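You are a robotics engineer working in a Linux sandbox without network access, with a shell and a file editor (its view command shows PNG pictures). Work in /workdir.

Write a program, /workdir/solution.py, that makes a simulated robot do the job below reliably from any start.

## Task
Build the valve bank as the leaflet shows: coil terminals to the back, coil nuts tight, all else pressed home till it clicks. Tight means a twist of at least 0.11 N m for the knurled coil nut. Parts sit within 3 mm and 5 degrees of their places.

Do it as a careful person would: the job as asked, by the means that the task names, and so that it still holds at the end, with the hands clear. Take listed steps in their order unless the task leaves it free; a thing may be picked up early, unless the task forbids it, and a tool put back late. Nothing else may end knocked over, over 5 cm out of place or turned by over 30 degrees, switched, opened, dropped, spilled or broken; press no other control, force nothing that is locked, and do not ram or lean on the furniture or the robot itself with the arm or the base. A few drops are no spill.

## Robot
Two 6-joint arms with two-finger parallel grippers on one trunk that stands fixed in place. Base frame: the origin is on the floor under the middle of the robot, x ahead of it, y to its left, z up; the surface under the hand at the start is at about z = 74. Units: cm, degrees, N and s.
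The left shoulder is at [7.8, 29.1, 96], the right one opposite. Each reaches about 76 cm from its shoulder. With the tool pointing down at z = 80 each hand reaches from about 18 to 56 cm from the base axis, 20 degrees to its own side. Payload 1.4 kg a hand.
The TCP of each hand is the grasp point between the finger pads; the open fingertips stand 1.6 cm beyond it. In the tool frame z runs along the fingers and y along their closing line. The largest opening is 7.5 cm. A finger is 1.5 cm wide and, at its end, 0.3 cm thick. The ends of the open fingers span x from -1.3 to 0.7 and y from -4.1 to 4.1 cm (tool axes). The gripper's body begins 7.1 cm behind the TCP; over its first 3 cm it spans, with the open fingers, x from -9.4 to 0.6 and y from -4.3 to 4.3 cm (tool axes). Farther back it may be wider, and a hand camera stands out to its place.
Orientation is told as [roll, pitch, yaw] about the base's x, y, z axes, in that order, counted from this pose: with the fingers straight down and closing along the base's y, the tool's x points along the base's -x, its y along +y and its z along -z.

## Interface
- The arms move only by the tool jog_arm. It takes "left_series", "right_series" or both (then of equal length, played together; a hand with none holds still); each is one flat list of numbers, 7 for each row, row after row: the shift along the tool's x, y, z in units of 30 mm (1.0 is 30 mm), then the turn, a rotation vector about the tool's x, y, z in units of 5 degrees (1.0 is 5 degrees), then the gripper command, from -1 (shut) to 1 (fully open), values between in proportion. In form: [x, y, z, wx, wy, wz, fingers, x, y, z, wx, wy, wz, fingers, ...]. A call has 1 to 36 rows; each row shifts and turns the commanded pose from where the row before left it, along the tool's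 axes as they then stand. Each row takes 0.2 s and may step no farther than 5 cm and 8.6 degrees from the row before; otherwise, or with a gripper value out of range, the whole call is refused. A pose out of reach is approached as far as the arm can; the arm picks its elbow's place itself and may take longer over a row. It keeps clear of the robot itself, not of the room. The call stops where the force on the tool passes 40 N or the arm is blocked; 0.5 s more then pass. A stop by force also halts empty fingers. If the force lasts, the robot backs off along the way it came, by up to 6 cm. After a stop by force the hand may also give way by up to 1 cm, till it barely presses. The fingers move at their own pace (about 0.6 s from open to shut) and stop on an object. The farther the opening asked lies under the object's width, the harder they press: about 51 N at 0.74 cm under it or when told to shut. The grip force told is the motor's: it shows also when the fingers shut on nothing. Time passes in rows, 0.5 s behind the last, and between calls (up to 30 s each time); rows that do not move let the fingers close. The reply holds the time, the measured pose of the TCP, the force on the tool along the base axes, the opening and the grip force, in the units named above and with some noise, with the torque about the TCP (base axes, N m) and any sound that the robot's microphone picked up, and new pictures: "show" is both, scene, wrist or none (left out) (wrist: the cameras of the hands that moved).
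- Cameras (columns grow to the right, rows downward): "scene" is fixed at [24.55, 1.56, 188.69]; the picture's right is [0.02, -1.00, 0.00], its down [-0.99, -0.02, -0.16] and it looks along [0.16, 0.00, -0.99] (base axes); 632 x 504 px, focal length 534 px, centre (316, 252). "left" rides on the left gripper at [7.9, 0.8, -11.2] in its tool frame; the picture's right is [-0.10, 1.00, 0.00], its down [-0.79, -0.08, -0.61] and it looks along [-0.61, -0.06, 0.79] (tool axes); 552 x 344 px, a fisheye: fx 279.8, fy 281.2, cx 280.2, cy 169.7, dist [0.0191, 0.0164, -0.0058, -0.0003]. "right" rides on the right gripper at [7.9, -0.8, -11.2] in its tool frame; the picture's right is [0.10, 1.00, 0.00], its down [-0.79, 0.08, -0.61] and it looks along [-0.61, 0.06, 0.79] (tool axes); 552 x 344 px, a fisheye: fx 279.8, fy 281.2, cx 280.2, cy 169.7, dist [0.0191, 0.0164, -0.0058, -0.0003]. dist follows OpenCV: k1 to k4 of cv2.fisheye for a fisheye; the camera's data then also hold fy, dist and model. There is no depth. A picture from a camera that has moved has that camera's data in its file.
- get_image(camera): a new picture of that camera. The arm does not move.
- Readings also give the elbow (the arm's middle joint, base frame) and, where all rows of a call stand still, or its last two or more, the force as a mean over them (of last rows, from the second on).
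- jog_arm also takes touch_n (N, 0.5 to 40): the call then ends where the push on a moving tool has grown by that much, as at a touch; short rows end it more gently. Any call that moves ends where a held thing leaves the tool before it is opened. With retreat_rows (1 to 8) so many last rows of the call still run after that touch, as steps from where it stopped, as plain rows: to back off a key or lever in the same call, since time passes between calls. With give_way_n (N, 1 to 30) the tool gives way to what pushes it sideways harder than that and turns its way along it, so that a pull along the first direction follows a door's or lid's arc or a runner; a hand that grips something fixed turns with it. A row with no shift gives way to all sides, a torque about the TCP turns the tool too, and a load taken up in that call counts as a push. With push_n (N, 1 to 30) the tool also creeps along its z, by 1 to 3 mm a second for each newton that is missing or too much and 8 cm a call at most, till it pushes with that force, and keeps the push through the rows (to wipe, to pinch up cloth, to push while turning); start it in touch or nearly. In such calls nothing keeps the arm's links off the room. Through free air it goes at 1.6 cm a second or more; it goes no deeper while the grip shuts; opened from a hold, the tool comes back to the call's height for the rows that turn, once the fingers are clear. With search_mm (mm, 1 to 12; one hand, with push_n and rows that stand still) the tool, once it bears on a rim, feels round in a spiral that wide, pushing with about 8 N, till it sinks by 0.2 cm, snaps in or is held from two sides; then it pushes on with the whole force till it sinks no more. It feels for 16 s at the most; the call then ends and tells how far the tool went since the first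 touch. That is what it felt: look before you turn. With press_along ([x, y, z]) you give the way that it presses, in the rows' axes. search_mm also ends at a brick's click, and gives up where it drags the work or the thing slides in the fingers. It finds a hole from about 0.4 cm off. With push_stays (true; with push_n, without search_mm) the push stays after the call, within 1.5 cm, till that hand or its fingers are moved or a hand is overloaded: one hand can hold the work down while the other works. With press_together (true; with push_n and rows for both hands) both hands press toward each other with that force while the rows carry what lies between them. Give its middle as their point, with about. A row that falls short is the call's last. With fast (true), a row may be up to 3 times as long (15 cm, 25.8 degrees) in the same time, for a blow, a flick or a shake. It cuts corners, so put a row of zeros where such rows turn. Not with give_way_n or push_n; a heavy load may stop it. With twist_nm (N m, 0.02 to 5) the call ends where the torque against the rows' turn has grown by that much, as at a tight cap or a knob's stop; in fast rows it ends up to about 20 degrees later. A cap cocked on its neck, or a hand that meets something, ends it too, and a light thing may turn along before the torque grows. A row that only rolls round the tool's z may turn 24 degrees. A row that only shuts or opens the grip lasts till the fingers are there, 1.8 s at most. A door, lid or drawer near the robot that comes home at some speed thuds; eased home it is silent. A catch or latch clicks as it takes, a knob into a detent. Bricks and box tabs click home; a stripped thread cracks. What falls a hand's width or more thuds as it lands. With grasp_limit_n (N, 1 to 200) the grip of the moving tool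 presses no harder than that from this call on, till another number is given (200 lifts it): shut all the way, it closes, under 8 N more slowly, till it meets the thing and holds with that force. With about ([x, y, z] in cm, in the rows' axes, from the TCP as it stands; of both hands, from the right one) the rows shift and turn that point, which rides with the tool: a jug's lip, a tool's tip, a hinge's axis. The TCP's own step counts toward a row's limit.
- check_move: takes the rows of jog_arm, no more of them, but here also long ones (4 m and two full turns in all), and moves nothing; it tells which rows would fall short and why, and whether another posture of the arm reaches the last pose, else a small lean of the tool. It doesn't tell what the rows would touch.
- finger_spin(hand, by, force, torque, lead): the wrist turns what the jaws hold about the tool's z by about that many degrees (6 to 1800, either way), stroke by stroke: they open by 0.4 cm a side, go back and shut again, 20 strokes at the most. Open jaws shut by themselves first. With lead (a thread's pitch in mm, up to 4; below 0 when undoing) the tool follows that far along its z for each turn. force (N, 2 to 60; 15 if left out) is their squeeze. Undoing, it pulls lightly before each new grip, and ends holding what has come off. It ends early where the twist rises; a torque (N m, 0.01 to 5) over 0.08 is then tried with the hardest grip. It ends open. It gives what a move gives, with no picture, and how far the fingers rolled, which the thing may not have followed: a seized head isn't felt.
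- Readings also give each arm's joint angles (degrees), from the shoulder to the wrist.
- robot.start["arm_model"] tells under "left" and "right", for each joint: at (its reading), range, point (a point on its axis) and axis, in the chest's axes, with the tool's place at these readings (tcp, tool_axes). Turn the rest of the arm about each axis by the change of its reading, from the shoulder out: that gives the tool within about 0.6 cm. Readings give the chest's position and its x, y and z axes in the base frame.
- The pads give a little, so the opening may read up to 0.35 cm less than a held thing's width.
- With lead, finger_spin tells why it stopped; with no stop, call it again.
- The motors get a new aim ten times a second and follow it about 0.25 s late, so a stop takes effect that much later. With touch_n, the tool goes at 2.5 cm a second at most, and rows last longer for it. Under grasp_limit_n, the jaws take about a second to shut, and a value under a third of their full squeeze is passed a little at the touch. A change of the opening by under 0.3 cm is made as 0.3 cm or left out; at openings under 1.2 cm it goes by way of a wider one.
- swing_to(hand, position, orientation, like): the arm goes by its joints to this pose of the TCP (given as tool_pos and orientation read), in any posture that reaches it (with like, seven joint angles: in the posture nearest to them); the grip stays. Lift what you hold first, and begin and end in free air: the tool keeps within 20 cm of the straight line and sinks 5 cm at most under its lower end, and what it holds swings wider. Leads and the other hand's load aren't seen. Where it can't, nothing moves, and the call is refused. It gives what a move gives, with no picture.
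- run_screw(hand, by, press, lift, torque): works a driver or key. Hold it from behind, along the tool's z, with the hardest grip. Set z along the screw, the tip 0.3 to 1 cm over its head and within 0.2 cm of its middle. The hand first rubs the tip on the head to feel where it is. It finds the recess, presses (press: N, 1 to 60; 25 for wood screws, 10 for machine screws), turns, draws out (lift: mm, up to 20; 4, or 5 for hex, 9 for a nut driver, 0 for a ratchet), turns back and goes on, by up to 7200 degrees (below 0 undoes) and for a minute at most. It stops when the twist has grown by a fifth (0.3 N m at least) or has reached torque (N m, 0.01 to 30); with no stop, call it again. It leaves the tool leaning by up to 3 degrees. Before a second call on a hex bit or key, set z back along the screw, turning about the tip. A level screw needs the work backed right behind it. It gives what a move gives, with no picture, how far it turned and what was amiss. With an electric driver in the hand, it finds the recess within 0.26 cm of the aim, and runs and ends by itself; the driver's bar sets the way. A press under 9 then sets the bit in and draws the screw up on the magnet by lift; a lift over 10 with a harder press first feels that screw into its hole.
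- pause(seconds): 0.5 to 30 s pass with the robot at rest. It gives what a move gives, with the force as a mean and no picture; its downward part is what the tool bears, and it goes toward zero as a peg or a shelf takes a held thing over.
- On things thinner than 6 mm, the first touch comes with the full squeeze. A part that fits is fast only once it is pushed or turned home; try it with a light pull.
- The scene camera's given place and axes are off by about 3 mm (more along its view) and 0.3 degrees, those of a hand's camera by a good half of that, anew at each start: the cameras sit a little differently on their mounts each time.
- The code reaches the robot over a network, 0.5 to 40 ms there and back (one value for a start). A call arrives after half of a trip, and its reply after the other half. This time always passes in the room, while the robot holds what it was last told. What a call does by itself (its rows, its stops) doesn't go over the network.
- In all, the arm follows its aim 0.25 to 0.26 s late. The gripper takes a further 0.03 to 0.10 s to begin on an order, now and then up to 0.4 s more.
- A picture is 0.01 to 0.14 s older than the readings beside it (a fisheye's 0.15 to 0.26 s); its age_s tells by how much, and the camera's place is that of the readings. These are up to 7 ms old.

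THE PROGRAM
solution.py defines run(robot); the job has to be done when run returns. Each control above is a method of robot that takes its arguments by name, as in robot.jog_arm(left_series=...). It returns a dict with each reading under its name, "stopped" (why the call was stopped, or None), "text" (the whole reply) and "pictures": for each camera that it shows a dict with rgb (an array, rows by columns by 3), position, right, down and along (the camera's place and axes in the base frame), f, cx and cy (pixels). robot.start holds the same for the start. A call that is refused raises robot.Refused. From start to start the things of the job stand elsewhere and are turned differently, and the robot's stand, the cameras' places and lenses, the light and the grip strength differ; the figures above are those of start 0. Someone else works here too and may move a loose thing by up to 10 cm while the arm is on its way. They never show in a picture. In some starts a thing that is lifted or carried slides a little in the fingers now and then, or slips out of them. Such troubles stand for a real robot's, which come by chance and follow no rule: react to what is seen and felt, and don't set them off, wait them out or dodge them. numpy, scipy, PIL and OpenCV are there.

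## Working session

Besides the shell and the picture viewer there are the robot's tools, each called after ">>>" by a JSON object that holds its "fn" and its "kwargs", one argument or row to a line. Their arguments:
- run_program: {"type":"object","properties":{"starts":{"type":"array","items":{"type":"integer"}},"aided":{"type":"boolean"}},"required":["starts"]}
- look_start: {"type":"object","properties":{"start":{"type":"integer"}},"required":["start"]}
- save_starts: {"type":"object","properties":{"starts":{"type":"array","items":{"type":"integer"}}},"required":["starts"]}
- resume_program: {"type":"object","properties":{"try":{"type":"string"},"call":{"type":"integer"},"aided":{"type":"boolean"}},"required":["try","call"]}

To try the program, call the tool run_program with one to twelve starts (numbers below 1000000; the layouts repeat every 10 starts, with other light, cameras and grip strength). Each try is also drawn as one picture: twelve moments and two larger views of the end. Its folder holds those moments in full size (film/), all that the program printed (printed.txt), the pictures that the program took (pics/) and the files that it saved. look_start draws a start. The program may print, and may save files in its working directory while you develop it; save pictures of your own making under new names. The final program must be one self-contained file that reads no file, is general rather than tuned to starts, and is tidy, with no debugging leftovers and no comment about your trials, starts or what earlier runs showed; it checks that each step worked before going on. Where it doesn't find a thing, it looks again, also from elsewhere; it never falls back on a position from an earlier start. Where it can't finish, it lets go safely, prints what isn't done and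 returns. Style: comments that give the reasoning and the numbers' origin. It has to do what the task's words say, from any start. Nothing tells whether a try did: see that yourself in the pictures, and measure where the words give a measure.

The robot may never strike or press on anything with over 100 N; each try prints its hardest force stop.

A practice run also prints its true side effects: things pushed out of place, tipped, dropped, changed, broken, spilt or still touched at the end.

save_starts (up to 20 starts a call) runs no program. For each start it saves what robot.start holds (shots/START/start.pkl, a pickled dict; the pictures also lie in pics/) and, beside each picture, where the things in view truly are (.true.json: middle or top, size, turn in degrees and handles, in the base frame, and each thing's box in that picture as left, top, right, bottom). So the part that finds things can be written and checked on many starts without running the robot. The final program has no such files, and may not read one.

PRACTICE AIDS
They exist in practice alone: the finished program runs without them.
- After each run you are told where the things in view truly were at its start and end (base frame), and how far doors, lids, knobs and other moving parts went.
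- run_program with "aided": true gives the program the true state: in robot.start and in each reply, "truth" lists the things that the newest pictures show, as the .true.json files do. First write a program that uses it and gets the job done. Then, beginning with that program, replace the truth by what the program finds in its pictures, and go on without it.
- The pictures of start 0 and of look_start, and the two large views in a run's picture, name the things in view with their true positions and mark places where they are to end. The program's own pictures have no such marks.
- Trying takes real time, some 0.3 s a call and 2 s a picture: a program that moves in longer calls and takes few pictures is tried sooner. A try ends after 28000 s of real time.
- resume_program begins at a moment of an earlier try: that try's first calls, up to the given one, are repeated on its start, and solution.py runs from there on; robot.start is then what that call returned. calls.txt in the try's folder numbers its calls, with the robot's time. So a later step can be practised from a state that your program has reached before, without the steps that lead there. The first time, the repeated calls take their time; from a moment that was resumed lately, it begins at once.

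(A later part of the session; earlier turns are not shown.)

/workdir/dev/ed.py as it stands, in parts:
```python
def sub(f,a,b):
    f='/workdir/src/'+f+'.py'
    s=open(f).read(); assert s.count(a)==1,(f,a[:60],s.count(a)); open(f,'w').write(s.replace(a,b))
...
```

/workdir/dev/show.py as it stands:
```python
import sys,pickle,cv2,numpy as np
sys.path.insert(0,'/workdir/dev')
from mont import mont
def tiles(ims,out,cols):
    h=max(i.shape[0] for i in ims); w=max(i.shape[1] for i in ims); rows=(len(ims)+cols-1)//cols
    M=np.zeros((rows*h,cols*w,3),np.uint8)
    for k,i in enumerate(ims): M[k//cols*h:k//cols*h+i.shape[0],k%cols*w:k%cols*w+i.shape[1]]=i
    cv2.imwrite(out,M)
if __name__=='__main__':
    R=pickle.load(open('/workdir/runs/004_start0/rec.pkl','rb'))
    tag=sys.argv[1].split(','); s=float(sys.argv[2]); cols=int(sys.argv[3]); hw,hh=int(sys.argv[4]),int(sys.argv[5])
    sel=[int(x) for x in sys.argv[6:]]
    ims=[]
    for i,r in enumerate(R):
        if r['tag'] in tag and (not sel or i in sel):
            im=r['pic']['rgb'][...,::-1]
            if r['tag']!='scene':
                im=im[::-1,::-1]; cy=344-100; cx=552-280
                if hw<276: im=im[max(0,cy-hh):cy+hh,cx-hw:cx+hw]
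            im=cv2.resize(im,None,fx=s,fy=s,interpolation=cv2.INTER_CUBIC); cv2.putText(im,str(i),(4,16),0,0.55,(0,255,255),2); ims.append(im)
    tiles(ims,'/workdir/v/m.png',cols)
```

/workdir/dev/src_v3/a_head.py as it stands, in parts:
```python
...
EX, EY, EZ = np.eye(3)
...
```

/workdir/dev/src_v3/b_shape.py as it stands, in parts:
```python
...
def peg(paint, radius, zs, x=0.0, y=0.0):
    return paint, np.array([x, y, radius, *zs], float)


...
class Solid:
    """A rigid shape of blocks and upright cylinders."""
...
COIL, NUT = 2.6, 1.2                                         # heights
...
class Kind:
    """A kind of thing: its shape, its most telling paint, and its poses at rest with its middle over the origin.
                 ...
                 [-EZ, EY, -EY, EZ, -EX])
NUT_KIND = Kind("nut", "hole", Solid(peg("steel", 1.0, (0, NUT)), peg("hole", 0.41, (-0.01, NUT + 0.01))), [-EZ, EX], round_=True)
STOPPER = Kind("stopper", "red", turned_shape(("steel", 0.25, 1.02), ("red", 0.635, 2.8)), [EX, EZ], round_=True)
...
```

```bash
cd /workdir; sed -n 271,500p src/h_hand.py
```

```text
        prices = self.prices(Space(others, TABLE), tools, self.width, 0.7) + 10 * fall + 20 * np.abs(tools[..., 2, 1])
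        prices += 8 * (np.arange(len(rests)) >= len(rests) * kind.usual / len(kind.rests))
        best = np.unravel_index(prices.argmin(), prices.shape)
        self.set_down(shift(0, 0, fall[best]) @ places[best], tools[best], 0.7)

    def rake_pose(self, space, thing, way):
        """The price and pose for raking a part along a way with the shut fingertips, from behind it or else by its top."""
        heights, level, ahead = height_map([thing]), underside(thing.kind, thing.pose), unit(way)
        centre = np.r_[CORNER + CELL * np.array(ndimage.center_of_mass(heights - TABLE)), level + 0.15]
        back = centre - np.outer(np.arange(0, 6, 0.1), ahead)
        edge = back[np.argmax(heights[cells(back)] == TABLE)]
        # Rolled sideways, the hand can lean more and so reaches farthest.
        tools = np.vstack([tip_poses(spot, roll) for spot in (centre - 0.4 * ahead, edge - 0.6 * ahead, edge - 1.1 * ahead)
                           for roll in (0, 60, -60, 90, -90)]).reshape(-1, 4, 4)
        # Leaning fingers first come to rest on the part's edge, and sink by 1 cm as it gives way.
        lift = np.maximum(-headroom(widened(heights, 0.2), finger_points(tools, np.zeros(len(tools)), 0.0)), 0)
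        hook = np.median(heights[heights > TABLE]) - centre[2] - lift
        starts, sink = shift(np.outer(lift, EZ)) @ tools, np.outer(np.minimum(lift, 1.0) * (hook > 0.1), EZ)
        path = np.array([shift(share * way - sink * (share > 0)) @ starts for share in np.linspace(0, 1, 5)])
        # Fingers that lean across the way would push the part aside; with under 0.4 cm of hook they may slip over it.
        prices = self.prices(space, path, 0.0, 0.0).max(axis=0) + 8 * np.abs(tools[:, :3, 2] @ np.cross(ahead, EZ))
        prices += np.where(hook > -0.35, 9 * np.clip(1 - hook / 0.4, 0, 1), np.inf)
        self.hook=hook[prices.argmin()] #DEBUG
        return prices.min(), starts[prices.argmin()]

    def rake(self, thing, goal, way):
        """Slides a part along a way under the shut fingertips, which bear down with 3 N."""
        before = thing.middle
        self.hover(goal, 3.0, 1.5)
        self.see_loose(self.look(), thing, 0)
        goal = shift(thing.middle - before) @ goal
        self.shut()
        self.poise(goal, FINGERTIP, 1.0, 0.5, 0.15, 10)
        self.lower(self.tool[2, 3] - goal[2, 3] + 0.9, FINGERTIP)
        log('    drag',way,gap(goal,self.tool),self.reply[self.side+'_ft_force']) #DEBUG
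        self.follow(self.line(shift(way) @ self.true_pose(self.q)), 0.6, push=3, rest=2)
        log('    dragged',gap(goal,self.tool),self.reply[self.side+'_ft_force'],self.halted) #DEBUG
        self.relax()
        self.rise(3.0)

    # -- fitting

    def way_in(self, space, step):
        """The pose, and the gap to open by, at which the part as it is really held is best put on its seat."""
        seats, best = alike(step.kind, step.start), (np.inf, None, None)
        tools = seats @ inverse(self.held)
        # If the fingertips land up to 0.4 cm before the part is home, a push on its top does the rest.
        tools = shift(np.outer(np.clip(step.support + 0.1 - lowest_tip(tools), 0, 0.4), EZ)) @ tools
        for gap_, extra_price in ((0.6, 0), (0.35, 3), (0.15, 8)):
            prices = self.prices(space, tools, self.width, gap_) + extra_price
            prices = np.minimum(swept(prices, step.run), prices + 20)
            if prices.min() < best[0]:
                best = prices.min(), seats[prices.argmin()], gap_
        if best[0] == np.inf:
            raise Snag("the part sits askew in the fingers")
        return best[1:]

    def offer(self, step, beyond):
        """Lines the part up just above its seat, or so many cm beyond it as the camera looks, and lowers it.

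        Gives the seat as last seen and the gap to open by.
        """
        space = Space(self.bench.things(self.thing), step.support, step.lift)
        start, gap_ = self.way_in(space, step)
        entry = shift(0, 0, step.lift)
        hover = self.over(entry @ start @ inverse(self.held), self.held[:3, 3], 2.3)
        if norm(gap(self.tool, hover)[:3]) > 2.5 or norm(gap(self.tool, hover)[3:]) > 10:
            self.travel(hover)
        motion, sure = np.eye(4), False
        for k in range(6):
            picture, before = self.look(), self.held
            seen = self.see_seat(picture, step)
            motion = motion if seen is None else seen
            sure = self.see_held(picture, spread(0.05, 0.05, 0.3, 2, 2, 2)) and (sure or seen is not None)
            if norm(gap(before, self.held) / [1, 1, 1, 15, 15, 15]) > 0.35:
                gap_ = self.way_in(space, step)[1]
            aside = shift(beyond * unit((start[:3, 3] - picture.pose[:3, 3]) * [1, 1, 0]))
            goal, tip = aside @ entry @ motion @ start @ inverse(self.held), self.held[:3, 3]
            if not self.poise(goal, tip, 0.65, 0.35, 0.07 if k < 2 else 0.1, 10 if step.kind.round else 0.8) and (sure or k):
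                break
        if not sure:
            raise Snag("the part or its seat is not in sight")
        log('    entry',k,gap(entry@motion@start,self.tool@self.held)) #DEBUG
        self.lower(self.tool[2, 3] - goal[2, 3] + 1.2, tip)
        self.check_load()
        return motion @ step.seat, gap_

    def arc(self, axis, tool, angles):
        """Joint postures that swing a tool pose round a vertical axis, as far as the arm can follow."""
        path = self.joints_for(shift(axis) @ spin(EZ, angles) @ shift(-axis) @ tool)
        return path[np.cumprod(self.room(path) > -1).astype(bool)]

    def twist(self, axis, angle, **options):
        """Turns what it grips clockwise, by the angle at most; tells how far it got."""
        before, path = self.tool, self.arc(axis, self.tool, np.linspace(0, -angle, int(angle / 7) + 2)[1:])
        if len(path):
            self.follow(path, **options)
        return -gap(before, self.tool)[5]

    def catch(self, step, seat):
        """Starts a nut on its thread, which takes it within a quarter turn; a light pull then tells whether it has."""
        tip = self.held[:3, 3]
        self.press(tip, (3, 5))
        self.twist(seat[:3, 3], 100, push=4, rest=2)
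        self.relax()
        before = self.tool[2, 3]
        self.send(self.paced([self.pressing(-3, tip)]), rest=1)
        log('      pull',self.tool[2,3]-before,gap(seat,self.tool@self.held),self.reply[self.side+'_ft_force']) #DEBUG
        return self.tool[2, 3] - before < 0.45

    def enter(self, step, seat):
        """Presses a part into its seat, feeling round for it if need be; tells whether it is in."""
        def inside():
            self.check_load()
            return self.clicked() or step.depth - (self.tool @ self.held - seat)[2, 3] > np.clip(step.depth / 2 - 0.25, 0, 0.7)

        tip = self.held[:3, 3]
        self.press(tip, (4, 8))
        if not inside():
            self.send([], rest=6, push_n=8, search_mm=4, press_along=(-self.tool[2, :3]).tolist())
            log('      search',carry(self.tool,tip)-seat[:3,3],self.reply['time']) #DEBUG
        if inside() or step.depth == PIN:
            self.press(tip, (8, 12) if step.kind is COIL_KIND else (12, 16, 20, 24))
        if inside() and not self.clicked():
            # The part may have slid up the fingers rather than into its seat.
            self.relax()
            self.see_held(self.look(), spread(0.05, 0.05, 0.2, 2, 2, 2), (0.0, -0.5, -1.0))
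        return inside()

    def insert(self, step):
        """Puts the held part on its seat, lets go and draws back; tells whether it clicked."""
        thing, kind, self.heard = self.thing, step.kind, ""
        # One camera tells distance worst, to some 1.5 mm, so further tries are made nearer and farther.
        for beyond in (0, -0.14, 0.14, -0.28, 0.28):
            seat, gap_ = self.offer(step, beyond)
            home = self.catch(step, seat) if kind is NUT_KIND else self.enter(step, seat)
            say('    pressed',step.name,home,self.clicked(),gap(seat, self.tool @ self.held)) #DEBUG
            if home:
                break
            self.relax()
            self.rise(2.0)
        else:
            raise Snag("the part does not find its seat")
        self.let_go(gap_)
        thing.pose, step.thing = step.seat, thing
        self.bench.loose.remove(thing)
        self.bench.built.append(thing)
        self.rise(np.clip(carry(step.start, kind.solid.middle * 2)[2] + 0.8 - lowest_tip(self.tool), 2.0, 3.5))
        return self.clicked()

    def tap_pose(self, step):
        """The price and pose for pushing a part home with the shut fingertips."""
        top = (-0.2, 0, BODY) if step.kind in VALVES else (-1.15 * (step.kind is COIL_KIND), 0, 2 * step.kind.solid.middle[2])
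        spot = carry(step.seat, top)
        tools = tip_poses(spot + 0.1 * EZ)
        prices = self.prices(Space(self.bench.things(), spot[2]), tools, 0.0, 0.0)
        return prices.min(), tools.reshape(-1, 4, 4)[prices.argmin()]

    def tap(self, step):
        """Pushes a part that stands proud home; tells whether it clicked."""
        goal, self.heard = self.tap_pose(step)[1], ""
        self.travel(self.over(goal, FINGERTIP, 3.5), 2.5)
        motion = self.see_seat(self.look(), step)
        goal = shift(0, 0, min(step.depth, 1.0)) @ (goal if motion is None else motion @ goal)
        self.shut()
        self.poise(goal, FINGERTIP, 0.7, 0.5, 0.1, 10)
        self.lower(self.tool[2, 3] - goal[2, 3] + 1.5, FINGERTIP)
        self.press(FINGERTIP, (5, 10, 15, 20, 24, 30))
        self.relax()
        self.rise(3.0)
        self.open(4.5)
        return self.clicked()

    def stroke_pose(self, step):
        """The price, starting pose and angle of the best stroke that turns a nut."""
        # The fingertips stay 0.35 cm above the coil, which leaves them 0.85 cm of the nut.
        tools = tip_poses(step.seat[:3, 3] + 0.35 * EZ)
        prices = self.prices(Space(self.bench.things(step.thing), step.support), tools, 2.05, 0.9)
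        prices = np.array([swept(prices, count) + 60 / count for count in range(2, 12)])
        count, lean, yaw = np.unravel_index(prices.argmin(), prices.shape)
        return prices.min(), tools[lean, yaw], 15.0 * (count + 2)

    def tighten(self, step, high):
        """Runs a nut down stroke by stroke and pulls it tight.

        Even a few N against the tube lever its valve over. So each grip is lined up with care and kept light,
        until the nut is nearly down; from then on a stroke ends at a twist well above the 0.11 N m asked.
        """
        _, start, span = self.stroke_pose(step)
        say('    stroke',_,span,np.degrees(np.arcsin(-start[2,0])),np.degrees(np.arctan2(-start[0,1],start[1,1]))) #DEBUG
        self.travel(self.over(start, FINGERTIP, 2.0), 3.8)
        motion, misses, stops = np.eye(4), 0, 0
        for _ in range(int(3600 / span) + 6):
            step.thing.pose = shift(0, 0, high) @ step.seat
            seen = self.see_seat(self.look(), step)
            motion = motion if seen is None else seen
            axis = carry(motion, step.seat[:3, 3])
            goal = shift(axis - step.seat[:3, 3] + max(high - 0.25, 0) * EZ) @ start
            self.poise(shift(0, 0, 0.08) @ goal, FINGERTIP, 0, 0.2, 0.16, 10)
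            turned, last, self.heard = 0.0, high < 0.02, ""
            e0=gap(goal,self.tool) #DEBUG
            if -0.2 < self.tool[2, 3] - goal[2, 3] < 0.4 and norm(gap(self.tool, goal)[:2]) < 0.5:
                self.shut(200 if last else 12)
            if 1.7 < self.width < 2.2:
                w0=self.width #DEBUG
                turned = self.twist(axis, span, push=1.5, **({"twist_nm": 0.25} if last else {}))
                stops = stops + 1 if "torque" in self.halted and (turned < 15 or not stops) else int("torque" in self.halted)
                high = max(high - turned / 360 * PITCH * (self.width > 1.7), 0)
            misses = misses + 1 if self.width < 1.7 or self.width > 2.2 else 0
            log('    stroke',round(high,2),e0[:3],'turned',turned,'z',self.tool[2,3]-goal[2,3],self.width,stops,self.heard,[x[1:] for x in truths(self.reply,axis,2) if 'nut' in x[0]]) #DEBUG
            self.relax()
            self.open(3.8)
            if stops >= 2 or misses >= 3 or "pop" in self.heard:
                break
            # The open fingers go back a little higher, so that they clear the coil.
            back = np.linspace(-turned, 0, int(abs(turned) / 7) + 2)
            self.follow(self.arc(axis, self.over(goal, FINGERTIP, 0.6), back))
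        step.thing.pose = step.seat
        self.rise(2.0)
        if stops < 2:
            raise Snag("the nut does not come tight")
```

```bash
cd /workdir; cat src/i_job.py; cat dev/rec.py dev/mk.sh
```

```text
# ---------------------------------------------------------------- the job

class Step:
    """One part of the leaflet: its place on the manifold, how deep it goes in (cm), and the steps that it sits on."""

    def __init__(self, name, kind, place, depth, *hosts):
        self.name, self.kind, self.place, self.depth, self.hosts = name, kind, place, depth, hosts
        self.thing, self.done, self.tries = None, False, 0
        # A nut is let go on the tip of its tube, after a first twist of 4 times 15 degrees at least.
        self.run, self.lift = (4, 0.0) if kind is NUT_KIND else (0, depth)
        self.seat = self.start = self.support = None

    def locate(self, manifold):
        self.seat = manifold @ self.place
        self.start = shift(0, 0, self.depth - self.lift) @ self.seat
        self.support = self.seat[2, 3] + self.depth * (self.kind in (STOPPER, SILENCER, NIPPLE, GAUGE))


def leaflet_steps():
    """The parts in the leaflet's order."""
    *valves, plate = [Step(kind.name, kind, shift(0.08, y, DECK), PIN) for kind, y in zip(VALVES + [PLATE], STATIONS)]
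    coils = [Step("coil on the " + v.name, COIL_KIND, v.place @ shift(TUBE, 0, BODY), TIP - BODY, v) for v in valves]
    nuts = [Step("nut on the " + v.name, NUT_KIND, c.place @ shift(0, 0, COIL), TIP - BODY - COIL, v, c)
            for v, c in zip(valves, coils)]

    def plug(name, kind, port, *hosts):
        stem = kind.solid.pegs[0, 4]
        return Step(name, kind, port @ shift(0, 0, -stem), stem, *hosts)

    stoppers = [plug("stopper in the " + v.name, STOPPER, v.place @ shift(FRONT_PORT, 0, BODY), v) for v in valves[2:]]
    # In each pair of end ports the back one comes first, since the hand comes in from the front.
    names, kinds = ("back silencer", "front silencer", "gauge", "nipple"), (SILENCER, SILENCER, GAUGE, NIPPLE)
    ends = [plug(name, kind, shift(*port, DECK)) for name, kind, port in zip(names, kinds, END_PORTS)]
    return valves + [plate] + coils + nuts + stoppers + ends


class Job:
    """Works through the leaflet. One hand works at a time, while the other waits at the side."""

    def __init__(self, robot):
        self.robot, self.steps, self.bench = robot, leaflet_steps(), None
        self.hands = [Hand(robot, side) for side in ("left", "right")]
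        self.failed = []            # tool poses at which a grip went wrong
        self.cleared = []           # spots from which a part was to be moved early
        self.unsure = False         # whether a mishap calls for a new look at everything
        for hand in self.hands:
            hand.reset_aim()

    def use(self, hand):
        self.hands[hand is self.hands[0]].park()
        if not hand.calibrated:
            hand.calibrate()
        return hand

    def handiest(self, price_for):
        """The hand with the lowest price, or the one that is already out if it is nearly as good."""
        prices = [price_for(hand)[0] + 3 * (abs(hand.q[0]) > PARK[0] - 6) for hand in self.hands]
        if min(prices) == np.inf:
            raise Snag("neither hand can get there")
        return self.use(self.hands[np.argmin(prices)])

    # -- finding

    def survey(self):
        for hand in self.hands:
            hand.park()
        data = self.robot.get_image(camera="scene") #DEBUG
        REC.append(dict(tag='survey',t=self.hands[0].reply['time'],side='scene',pic=small(data['pictures']['scene']),truth=data.get('truth'))); log('    look',len(REC)-1,'survey') #DEBUG
        picture = Picture(data["pictures"]["scene"])
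        if self.bench is None:
            self.bench = Bench(picture)
            for hand in self.hands:
                hand.bench = self.bench
            for step in self.steps:
                step.locate(self.bench.manifold.pose)
        self.bench.survey(picture, [step.kind for step in self.steps if not step.thing])

    def hunt(self, kind):
        """Goes over the bench with the hand cameras for a part that the scene camera does not show."""
        self.bench.mirages = [thing for thing in self.bench.mirages if thing.kind is not kind]
        for x, y in itertools.product((48, 62, 35), (8, -8, 28, -28, 46, -46)):
            centre, hand = np.array([x, y, TABLE]), self.use(self.hands[y < 0])
            with contextlib.suppress(Snag):
                finder = Finder(hand.view(centre, 16, 0, 5 + x - 35), hand.others(), self.bench.covers)
                self.bench.find(finder, kind, 1, centre, 12)
            if self.at_hand(kind):
                return
        raise Snag("it is nowhere to be seen")

    def at_hand(self, kind):
        return [thing for thing in self.bench.loose if thing.kind is kind]

    # -- fetching

    def confirm(self, thing):
        """Looks at a part from where the camera sees it best; if it is not there, it was moved or was a glint or a shadow."""
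        hand = self.use(min(self.hands, key=lambda h: norm(h.base - thing.middle)))
        TAG[0]='confirm '+thing.kind.name #DEBUG
        if not any(hand.sight(hand.view(thing.middle, 10, yaw, 15), thing) for yaw in (0, 30)):
            self.bench.mirages.append(thing)
            raise Snag("the part is not where it was")

    def approach(self, plan, aside, limit):
        """Brings a hand over the part and has a close look, till the best grip is the one that the hand is set for."""
        thing, hand = plan.thing, None

        def favour(picks):
            price = sum(4.0 * (norm(picks.tool[:, :3, 3] - tool[:3, 3]) < 3) * (norm(turn_of(inverse(tool) @ picks.tool)) < 25)
                        for tool in self.failed)
            if hand is None:
                return price
            return price + 1.5 * (picks.arm != self.hands.index(hand)) + np.minimum(norm(turn_of(inverse(hand.tool) @ picks.tool)) / 20, 2)

        for _ in range(5):
            choice = plan.choose(favour, aside, limit)
            if choice is None:
                return None
            picks, best, _ = choice
            tool = picks.tool[best]
            say('   pick',thing.kind.name,'LR'[picks.arm[best]],thing.middle,'lean',np.degrees(np.arcsin(-tool[2,0])),'yaw',np.degrees(np.arctan2(-tool[0,1],tool[1,1])),'w',plan.grips.widths[picks.grip[best]],'$',picks.price[best],plan.total,choice[2],picks.skewed[best],quiet=True) #DEBUG
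            if hand is self.hands[picks.arm[best]] and norm(turn_of(inverse(hand.tool) @ tool)) < 20:
                return choice
            hand = self.use(self.hands[picks.arm[best]])
            self.failed.append(tool)
            hand.hover(tool, 4.5, 7.5)
            TAG[0]='pick '+thing.kind.name #DEBUG
            if hand.sight(hand.look(), thing):
                self.failed.pop()
            else:
                self.confirm(thing)
                hand = None
        raise Snag("the looks at the part do not agree")

    def fetch(self, thing, step, aside=False, limit=13):
        """Picks a part up, setting it down and gripping it anew until a hand holds it as its seat needs.

        With aside it is only taken to a free spot. Gives the hand, or None if all grips cost more than the limit.
        """
        plan = Plan(self.bench, self.hands, thing, step)
        for _ in range(6):
            choice = self.approach(plan, aside, limit)
            if choice is None:
                return None
            picks, best, home = choice
            hand, grip = self.hands[picks.arm[best]], picks.grip[best]
            self.failed.append(picks.tool[best])
            hand.grasp(thing, picks.tool[best], carry(picks.places[picks.place[best]], plan.grips.points[grip]),
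                       plan.grips.widths[grip], picks.gap[best])
            self.failed.pop()
            if home:
                return hand
            TAG[0]='put' #DEBUG
            stop = plan.stops.best(picks.arm[best], grip, plan.onward)
            hand.set_down(plan.stops.places[plan.stops.place[stop]], plan.stops.tool[stop], plan.stops.gap[stop])
            if aside:
                return hand
        raise Snag("no grip suits the seat")

    def step_for(self, kind):
        return next(step for step in self.steps if step.kind is kind and not step.thing)

    def awkward(self, thing):
        """Whether a part has fallen on the bank, or lies behind it where it will be hard to get at once that has grown."""
        x, y, z = carry(inverse(self.bench.manifold.pose), thing.middle)
        if sum(norm(thing.middle - spot) < 1.5 for spot in self.cleared) > 2 or not -5 < x < 25:
            return False
        if x < 5:
            return z > DECK
        last = max(k for k, step in enumerate(self.steps) if step.kind is thing.kind)
        others, bank = self.bench.things(thing), [Thing(step.kind, step.seat) for step in self.steps[:last] if not step.thing]
        later = pick_price(self.hands, others + bank, thing)
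        log('   later',thing.kind.name,thing.middle,later) #DEBUG
        return later > 7 and later >= pick_price(self.hands, others, thing) + 1.5

    def bring_forward(self):
        """Moves such parts to a free spot first."""
        while len(self.cleared) < 30 and (thing := next(filter(self.awkward, self.bench.loose), None)):
            say('== early',thing.kind.name,thing.middle) #DEBUG
            self.cleared.append(thing.middle)
            if not self.fetch(thing, self.step_for(thing.kind), aside=True):
                self.make_way(thing)

    def best_rake(self, thing, others):
        """The cheapest way to rake a part to where a hand can take it: the price of both, the hand, its pose and the way."""
        points, best = carry(thing.pose, thing.kind.solid.points), (35.0, None, None, None)
        level, heights, ways = points[:, 2].min(), height_map(others), []
        for length, ahead in itertools.product((5, 9, 13, 18), spin(EZ, ROUND[::2])[:, :3, 0]):
            # The soft arm trails its command, so the part gets only some four fifths of the way.
            way, end = length * ahead, (0.8 * length - 0.5) * ahead
            swath = heights[cells(points + np.linspace(0.05, 1.1, 16)[:, None, None] * way)] > level + 0.1
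            # A part on the bank may brush what stands there, but it has to end on the bare bench, far from the edge.
            if (swath.mean() <= 0.1 * (level > TABLE + 1) and heights[cells(points + end)].max() < TABLE + 0.1
                    and self.bench.covers(thing.middle + way + 12 * ahead)):
                there = Thing(thing.kind, shift(end + (TABLE - level) * EZ) @ thing.pose)
                # Where it still cannot be taken, getting it nearer to a shoulder is progress too.
                nearer = max(min(norm((there.middle - hand.base)[:2]) for hand in self.hands) - 36, 16)
                ways.append((min(pick_price(self.hands, others, there), nearer) + 0.3 * length, way))
        space = Space(others, level)
        for (price, way), hand in itertools.product(sorted(ways, key=lambda w: w[0]), self.hands):
            if price + 1 < best[0] and norm((thing.middle - hand.base)[:2]) < 76:
                more, tool = hand.rake_pose(space, thing, way)
                best = (price + more, hand, tool, way) if price + more < best[0] else best
        return best

    def make_way(self, thing):
        """For a part that is hard to take: moves a neighbour that is in the way, rakes it clear, or else makes do."""
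        self.confirm(thing)
        price, hand, tool, way = self.best_rake(thing, self.bench.things(thing))
        bold = pick_price(self.hands, self.bench.things(thing), thing, True)
        say('== hard',thing.kind.name,thing.middle,price,bold,way) #DEBUG
        for other in sorted(self.bench.loose, key=lambda t: norm(t.middle - thing.middle))[1:4]:
            without = self.bench.things(thing, other)
            eased = min(pick_price(self.hands, without, thing, True), self.best_rake(thing, without)[0])
            if eased + 4 <= min(price, bold) and norm(other.middle - thing.middle) < 15:
                say('== blocker',other.kind.name,other.middle,eased) #DEBUG
                if self.fetch(other, self.step_for(other.kind), aside=True):
                    return
        if hand and price < bold + 8:
            TAG[0]='drag'; say('== drag',thing.kind.name,thing.middle,way,'lean',np.degrees(np.arccos(-tool[2,2])),tool[:3,:3].ravel()) #DEBUG
            self.use(hand).rake(thing, tool, way)
            self.survey()
        elif not self.fetch(thing, self.step_for(thing.kind), aside=True, limit=99):
            raise Snag("no hand can take it")

    # -- building

    def place(self, step):
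        """Fetches a step's part and puts it on its seat; gives the hand and whether it clicked."""
        for _ in range(5):
            if not self.at_hand(step.kind):
                self.survey()
            if not self.at_hand(step.kind):
                self.hunt(step.kind)
            self.bring_forward()
            things = sorted(self.at_hand(step.kind), key=lambda t: norm(t.middle - step.seat[:3, 3])
                            + 30 * sum(norm(t.middle - tool[:3, 3]) < 3 for tool in self.failed))
            for thing in things:
                hand = self.fetch(thing, step)
                if hand:
                    TAG[0]='insert '+step.name #DEBUG
                    return hand, hand.insert(step)
            if things:
                self.make_way(things[0])
        raise Snag("no hand can take it")

    def check(self, step, hand=None):
        """Measures how far a part is off its seat, from where a hand is or else from other sides; None if it is gone."""
        TAG[0]='check '+step.name #DEBUG
        off = hand.see_fitted(hand.look(), step) if hand else None
        for yaw in (0, 35, -35):
            if off is None:
                hand = self.use(self.hands[int(step.seat[1, 3] < 0)])
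                off = hand.see_fitted(hand.view(step.seat[:3, 3], 8, yaw, 25), step)
        say('    off',step.name,off,[x[1:] for x in truths(hand.reply,step.thing.middle,1.5) if step.kind.name.split()[0] in x[0]]) #DEBUG
        return off

    def secure(self, step, hand=None, clicked=False):
        """Sees to it that a part that is on its seat is home, or tight."""
        for tries in range(4):
            off = self.check(step, hand)
            if off is None and not clicked:
                self.bench.built.remove(step.thing)
                step.thing = None
                raise Snag("the part is not on its seat")
            high = 0 if off is None else off[2]
            # A part may have clicked unheard; then it lies about flush, and two more pushes change nothing.
            if (high < 0.3 and (clicked or step.kind is COIL_KIND) if step.kind in (COIL_KIND, NUT_KIND)
                    else clicked or high < 0.6 and tries > 1):
                return
            if step.kind is NUT_KIND:
                hand, clicked = self.handiest(lambda h: h.stroke_pose(step)), True
                TAG[0]='screw' #DEBUG
                hand.tighten(step, high)
            else:
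                hand = self.handiest(lambda h: h.tap_pose(step))
                TAG[0]='tap' #DEBUG
                clicked = hand.tap(step)
        raise Snag("the part does not go home")

    def recover(self):
        """Empties the hands and has a new look at the bench."""
        for hand in self.hands:
            try:
                hand.check_load()
                if hand.thing:
                    hand.put_away()
            except Snag:
                if hand.thing:
                    hand.let_go(0.7)
        self.survey()

    def attempt(self, name, tries, action):
        """Tries an action, with a fresh look after each mishap; tells whether it worked."""
        for _ in range(tries):
            try:
                if self.unsure:
                    self.recover()
                self.unsure = True
                action()
                self.unsure = False
                return True
            except (Snag, self.robot.Refused, ValueError, IndexError) as snag:
                print(f"{name}: {snag}")
                log('SNAG',name,repr(snag),[f.name for f in __import__('traceback').extract_tb(snag.__traceback__)][-4:]) #DEBUG
        return False

    def next_step(self):
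        """The first step that is left. One that has failed 8 times waits till the end, and gets 4 more tries then."""
        for hand in self.hands:
            # A pop tells that something near the hand has been levered out, so all that is pressed home again.
            for spot, step in itertools.product(hand.pops, self.steps):
                step.done &= step.kind in (COIL_KIND, NUT_KIND) or norm((step.seat[:3, 3] - spot)[:2]) > 6
            hand.pops = []
        left = [step for step in self.steps if not step.done and step.tries < 12 and all(host.done for host in step.hosts)]
        return min(left, key=lambda step: step.tries // 8, default=None)

    def build(self):
        if not self.attempt("survey", 3, self.survey):
            return
        # Plans count on each arm's true reach, so both are calibrated first.
        for hand in self.hands[::-1]:
            self.attempt("calibration", 2, lambda: self.use(hand))
        while step := self.next_step():
            if SKIP(step): step.tries=99; continue #DEBUG
            if not step.tries: say('=====',step.name,self.hands[0].reply['time'],self.hands[1].reply['time'],round(time.time()-T0)); dump() #DEBUG
            step.tries += 1
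            step.done = self.attempt(step.name, 1, lambda: self.secure(step, *([] if step.thing else self.place(step))))


def run(robot):
    job = Job(robot)
    try:
        job.build()
    finally:
        dump() #DEBUG
        for hand in job.hands:
            job.attempt("clearing the hands", 2, hand.park)
    missing = [step.name for step in job.steps if not step.done]
    print("Not done: " + ", ".join(missing) if missing else "The valve bank is built.")

import pickle, time, os, sys
np.set_printoptions(precision=2,suppress=True,linewidth=200)
REC=[]; LAGS=[]
TAG=['']
LOGF=[None]
def log(*a):
    if LOGF[0] is None: LOGF[0]=open('log.txt','w',buffering=1)
    print(*[round(float(x),2) if isinstance(x,(float,np.floating)) else x for x in a],file=LOGF[0])
def say(*a,quiet=True):
    log(*a)
    if not quiet: print(*[round(float(x),2) if isinstance(x,(float,np.floating)) else x for x in a])
def small(p): return {**p,'rgb':cv2.imencode('.jpg',p['rgb'],[1,97,cv2.IMWRITE_JPEG_SAMPLING_FACTOR,cv2.IMWRITE_JPEG_SAMPLING_FACTOR_444])[1].tobytes()}
def dump():
    pickle.dump([{**r,'fits':[dict(pixels=f.edges.pixels.astype('f4'),matched=f.matched.astype('f2'),share=f.share) for f in r.get('fits',[]) if hasattr(f,'edges')]} for r in REC],open('rec.pkl','wb'))
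    pickle.dump(LAGS,open('lags.pkl','wb'))
def extra(reply):
    return [l for l in reply['text'].split('\n') if not l.startswith(('time','left_','right_','chest','left j','right j','stops so far'))]
def truths(reply,near,r=2.5):
    T=reply.get('truth'); T=T['things'] if isinstance(T,dict) else T
    return [(x['name'],x['centre'],x['yaw'],x['tilt']) for x in T or [] if norm(np.array(x['centre'])-near)<r]
T0=time.time()


def SKIP(step): return time.time()-T0>3000
#!/bin/bash
cd /workdir; cat src/*.py dev/rec.py "$@" > solution.py; python3 -m py_compile solution.py
```

```bash
cd /workdir; ls dev; cat dev/lib.py dev/i1.py dev/p1.py dev/p3.py dev/e30.py dev/ed.py; ls; ls runs 2>/dev/null | tail -20
```

```text
base0.py
cal003.pkl
cal003b.pkl
cam.py
deck.py
dims.py
e1.py
e10.py
e11.py
e12.py
e2.py
e20.py
e21.py
e22.py
e23.py
e3.py
e30.py
e4.py
e7.py
e8.py
e9.py
ed.py
eng.py
f1.py
f2.py
f3.py
fg.py
i1.py
kin.py
lay0.pkl
lay0b.pkl
lay1.pkl
lay1b.pkl
lay2.pkl
lay2b.pkl
lay3.pkl
lay3b.pkl
lay4.pkl
lay4b.pkl
lay5.pkl
lay5b.pkl
lay6.pkl
lay6b.pkl
lay7.pkl
lay7b.pkl
lay8.pkl
lay8b.pkl
lay9.pkl
lay9b.pkl
lg.sh
lib.py
mans.pkl
masks.pkl
md.pkl
md2.pkl
mk.sh
models.py
mont.py
or.py
p1.py
p2.py
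p3.py
p4.py
p5.py
paints.pkl
pd.py
pf.py
plot.py
pr.py
rec.py
rect.py
rv.py
s1.py
s10.py
s2.py
s3.py
s4.py
s5.py
s6.py
s7.py
s8.py
s9.py
show.py
sl.py
src_v1
src_v2
src_v3
st.py
t1.py
t2.py
t3.py
t4.py
t5.py
t6.py
t7.py
t8.py
tr.py
undef.py
viz.py
w1.py
x.py
zoom.py
import pickle,sys,os,glob
def load(*names):
    g={'extra':lambda r:[]}
    for n in names or sorted(glob.glob('/workdir/src/*.py')): exec(compile(open(n if '/' in n else f'/workdir/src/{n}.py').read(),n,'exec'),g)
    return g
class Fake:
    def __init__(s,n=0): s.start=pickle.load(open(f'/workdir/shots/{n}/start.pkl','rb'))
from lib import *
import re,time
G=load(); OUT=[]; G['log']=lambda *a:OUT.append(a); globals().update(G)
np.set_printoptions(precision=2,suppress=True,linewidth=200)
K={k.name:k for k in VALVES+[PLATE,NIPPLE,GAUGE,COIL_KIND,NUT_KIND,STOPPER,SILENCER]}
for run in sys.argv[1:]:
  for d in sorted(glob.glob('/workdir/runs/'+run+'*')):
    R=pickle.load(open(d+'/rec.pkl','rb')); L=open(d+'/log.txt').read().split('\n')
    for l in L:
        m=re.match(r'   pick (.*) [LR] \[(.*?)\]',l)
        if m: kind,mid=K[m[1]],np.array(m[2].split(),float)
        if l.startswith('    look'): k=int(l.split()[1])
        if l.startswith('      find') and R[k]['tag'].startswith('pick') and (not os.environ.get('K') or kind.name in os.environ['K']):
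            r=R[k]; P=Picture({**r['pic'],'rgb':cv2.imdecode(np.frombuffer(r['pic']['rgb'],np.uint8),1)},r['pose'])
            F=Finder(P,[(finger_shape(r['width']),r['tool']),(RAIL,r['tool'])],lambda p:(np.abs(p[...,0]-54)<36)&(np.abs(p[...,1]+10)<55))
            OUT.clear(); t0=time.time(); place=F.identify(kind,mid,2.0,TABLE if mid[2]<77.5 else 77.6)
            T=r['truth']; T=T['things'] if isinstance(T,dict) else T
            tr=[(x['centre'][2],x['tilt']) for x in T or [] if norm(np.array(x['centre'])[:2]-mid[:2])<2]
            print(d[-10:],k,kind.name,'old',l.split()[-1],'new',None if place is None else np.argmax(-kind.downs@place[2,:3]),tr,' | '.join(f"{o[1]} s{o[2]:.0f} f{o[4]:.2f}/{o[5]}" for o in OUT),round(time.time()-t0,1))
from lib import *
import time
G=load(); G['log']=lambda *a:None; globals().update(G)
np.set_printoptions(precision=1,suppress=True,linewidth=200)
K={k.name:k for k in VALVES+[PLATE,NIPPLE,GAUGE,COIL_KIND,NUT_KIND,STOPPER,SILENCER,MANIFOLD,RACK,LEAFLET,PLATFORM]}
def desc(t): return f"L{np.degrees(np.arcsin(-t[2,0])):.0f}y{np.degrees(np.arctan2(-t[0,1],t[1,1])):.0f}"
def setup(n):
    R=Fake(n); arms=[Hand(R,s) for s in ('left','right')]
    B=Bench.__new__(Bench); T=[Thing(K[a],m) for a,m in pickle.load(open(f'/workdir/dev/lay{n}.pkl','rb'))]
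    B.manifold=T[0]; B.fixed=[t for t in T if t.kind in (MANIFOLD,RACK,LEAFLET)]+[Thing(PLATFORM,np.eye(4))]; B.loose=[t for t in T if t.kind in GRIPS]; B.built=[]
    steps=leaflet_steps()
    for s in steps: s.locate(B.manifold.pose)
    for a in arms: a.bench=B
    return arms,B,steps
if __name__=='__main__':
  for n in map(int,sys.argv[1:]):
    t0=time.time(); arms,B,steps=setup(n)
    print('== layout',n); moves=0
    for st in steps:
        kind=st.kind; th=min([t for t in B.loose if t.kind is kind],key=lambda t:norm(t.middle-st.seat[:3,3])); s=f"{kind.name[:6]} ({th.middle[0]:.0f},{th.middle[1]:.0f})"
        P=Plan(B,arms,th,st); P.total=0
        for k in range(5):
            c=P.choose(lambda p:0,False,13)
            if c is None: s+=f' NO PLAN r={min(norm(th.middle[:2]-a.base[:2]) for a in arms):.1f} fin={P.finish.min():.1f}'; break
            pk,b,home=c; a,g=pk.arm[b],pk.grip[b]; moves+=1
            s+=f" | {'LR'[a]} w{P.grips.widths[g]:.1f} {desc(pk.tool[b])}{'S' if pk.skewed[b] else ''} ${pk.price[b]:.0f}+{P.grips.prices[g]:.0f}"
            if home: s+=f" home ${P.finish[a,g]:.0f}"; break
            e=P.stops.best(a,g,P.onward); th.pose=P.stops.places[P.stops.place[e]]; s+=f" >({th.middle[0]:.0f},{th.middle[1]:.0f}) {desc(P.stops.tool[e])} ${P.stops.price[e]:.0f}"
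        B.loose.remove(th); th.pose=st.seat; B.built.append(th); st.thing=th
        if kind is NUT_KIND: s+=' strokes '+' '.join(f"{p:.0f} {desc(t)} {a}" for p,t,a in [h.stroke_pose(st) for h in arms])
        else: s+=' tap '+' '.join(f"{p:.0f} {desc(t)}" for p,t in [h.tap_pose(st) for h in arms])
        if os.environ.get('V') or 'NO' in s or k>=2 or P.total>22 : print(s)
    print('moves',moves,round(time.time()-t0))
from p1 import *
for a in sys.argv[1:]:
    n,x,y=a.split(','); n=int(n)
    arms,B,steps=setup(n); J=Job.__new__(Job); J.hands,J.bench,J.steps,J.cleared=arms,B,steps,[]
    t=min(B.loose,key=lambda t:norm(t.middle[:2]-[float(x),float(y)]))
    t0=time.time()
    def show(others):
        p,h,tool,way=J.best_rake(t,others)
        if h is None: return 'none'
        m=h.rake_pose(Space(others,TABLE),t,way)[0]
        return f"{p:.1f} ({m:.1f}) {h.side} lean {np.degrees(np.arccos(-tool[2,2])):.0f} roll {tool[2,1]:.1f} way {way[:2]} hook {h.hook:.2f} q3 {h.solve(tool)[2]:.0f}"
    pk=pick_options(arms,B.things(t),t,True)
    print('L',n,t.kind.name,t.middle,'pick',round(pick_price(arms,B.things(t),t,True),1),round(pk.price.min(initial=99),1),show(B.things(t)),round(time.time()-t0,1))
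    if os.environ.get('B'):
      for o in sorted(B.loose,key=lambda o:norm(o.middle-t.middle))[1:4]:
        if norm(o.middle-t.middle)<15: print('       without',o.kind.name,o.middle,round(pick_price(arms,B.things(t,o),t,True),1),show(B.things(t,o)))

_place=Job.place; _sl=Hand.see_loose; FLIP=[0]
def see_loose(self,picture,thing,reach):
    before=thing.pose.copy(); ok=_sl(self,picture,thing,reach)
    if ok and thing.kind is NUT_KIND and FLIP[0]==1 and before[:3,2]@thing.pose[:3,2]<0:
        thing.pose=thing.pose@shift(0,0,NUT/2)@spin(EX,180)@shift(0,0,-NUT/2)
    return ok
Hand.see_loose=see_loose
def place(self,step):
    m=self.bench.manifold.pose[:3,3]
    if step.kind is NUT_KIND and m[0]<50 and m[1]>-5 and not FLIP[0]:
        FLIP[0]=1
        k=Kind("nut","hole",NUT_KIND.solid,[-EZ,EX,EZ],round_=True); NUT_KIND.downs,NUT_KIND.rests=k.downs,k.rests
        t=min(self.at_hand(NUT_KIND),key=lambda t:norm(t.middle-step.seat[:3,3]))
        t.pose=t.pose@shift(0,0,NUT/2)@spin(EX,180)@shift(0,0,-NUT/2); say('FLIP',t.middle)
        hand=self.fetch(t,step); FLIP[0]=2
        say('FLIPPED',truths(hand.reply,hand.tool[:3,3],3))
        NUT_KIND.downs,NUT_KIND.rests=k.downs[:2],k.rests[:2]
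        return hand,hand.insert(step)
    return _place(self,step)
Job.place=place
def sub(f,a,b):
    f='/workdir/src/'+f+'.py'
    s=open(f).read(); assert s.count(a)==1,(f,a[:60],s.count(a)); open(f,'w').write(s.replace(a,b))
def between(f,a,b,new):
    f='/workdir/src/'+f+'.py'
    s=open(f).read(); i=s.index(a); j=s.index(b,i) if b else len(s); open(f,'w').write(s[:i]+new+s[j:])
__pycache__
dev
pics
runs
shots
solution.py
src
start0
v
018_start6
019_start8
019_start9
020_start0
020_start1
020_start7
020_start8
021_start2
021_start3
021_start7
021_start8
022_start2
022_start3
022_start7
022_start8
023_start9
024_start0
024_start1
024_start8
024_start9
```

```bash
cd /workdir; PYTHONPATH=dev python3 - <<'E'
from ed import *
sub('b_shape','''NUT_KIND = Kind("nut", "hole", Solid(peg("steel", 1.0, (0, NUT)), peg("hole", 0.41, (-0.01, NUT + 0.01))), [-EZ, EX], round_=True)''',
'''NUT_KIND = Kind("nut", "hole", Solid(peg("steel", 0.7, (0, 0.25)), peg("steel", 1.0, (0.25, NUT)),
                                     peg("hole", 0.41, (-0.01, NUT + 0.01))), [-EZ, EX, EZ], round_=True)''')
E
cat dev/zoom.py dev/st.py; cd dev; python3 zoom.py 3 4 024_start0:139 024_start0:140 024_start0:141 024_start0:142 024_start0:143 024_start0:144 024_start0:145 024_start0:150 plain
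```

```text
# zoom.py scale cols RUN:idx[:cx:cy] ... ; crop 110x110 px round the fingertips
import sys,pickle,cv2,numpy as np,glob
sys.path.insert(0,'/workdir/dev')
from show import tiles
s=float(sys.argv[1]); cols=int(sys.argv[2]); ims=[]; C={}; plain='plain' in sys.argv
for x in sys.argv[3:]:
    if x=='plain': continue
    run,i,*c=x.split(':'); cx,cy,h=(list(map(int,c))+[282,140,65][len(c):])
    if run not in C: C[run]=pickle.load(open(glob.glob('/workdir/runs/'+run+'*')[0]+'/rec.pkl','rb'))
    r=C[run][int(i)]; rgb=cv2.imdecode(np.frombuffer(r['pic']['rgb'],np.uint8),1)
    im=cv2.resize(np.ascontiguousarray(rgb[...,::-1]),None,fx=s,fy=s,interpolation=cv2.INTER_CUBIC)
    im=(255*(im/255.)**0.7).astype(np.uint8)
    for f in [] if plain else r['fits']:
        for p,g in zip(f['pixels'],f['matched']):
            u,v=np.rint((p+.5)*s-.5).astype(int); im[v-1:v+1,u-1:u+1]=(0,255,0) if g>0.3 else (255,0,255)
    im=np.ascontiguousarray(im[int((cy-h)*s):int((cy+h)*s),int((cx-h)*s):int((cx+h)*s)][::-1,::-1])
    cv2.putText(im,f"{x} {r['tag']}",(4,14),0,0.45,(0,255,255),1); ims.append(im)
tiles(ims,'/workdir/v/m.png',cols)
# st.py RUN... : per step: sim time, grips (arm lean), offers, taps, snags
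import sys,glob,re
for run in sys.argv[1:]:
  for d in sorted(glob.glob('/workdir/runs/'+run+'*')):
    txt=open(d+'/log.txt').read(); parts=re.split(r'^===== ',txt,flags=re.M); print('##',d.split('/')[-1]); out=[]
    for p in parts:
        L=p.split('\n'); name=re.sub(r' (on|in) the| valve','',re.sub(r'[ 0-9.]+$','',L[0]))[:14] if p is not parts[0] else 'pre'
        s='';last=''
        for l in L:
            if l.startswith('   pick'):
                m=re.search(r' ([LR]) \[.*lean (\S+)',l); last=m[1]+str(int(float(m[2])))
            elif l.startswith('    grasp'): s+=' '+last
            elif l.startswith('      search'): s+='s'
            elif l.startswith('    pressed'): s+='!' if 'True True' in l else '+' if ' True False' in l else 'x'
            elif l.startswith('SNAG'): s+=' <'+re.sub(r"the |part |Snag|[(']",'',l.split('Snag')[-1].split(')')[0])[:14]+'>'
            elif l.startswith('== drag'): s+=' drag'
            elif l.startswith('== block'): s+=' blk'
            elif re.match(r'    look \d+ tap',l): s+='t'
            elif l.startswith('    stroke') and 'turned' in l: s+='.'
        out.append(name+':'+re.sub(r'\.+',lambda m:'('+str(len(m[0]))+')',s))
    print(' | '.join(out))
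```

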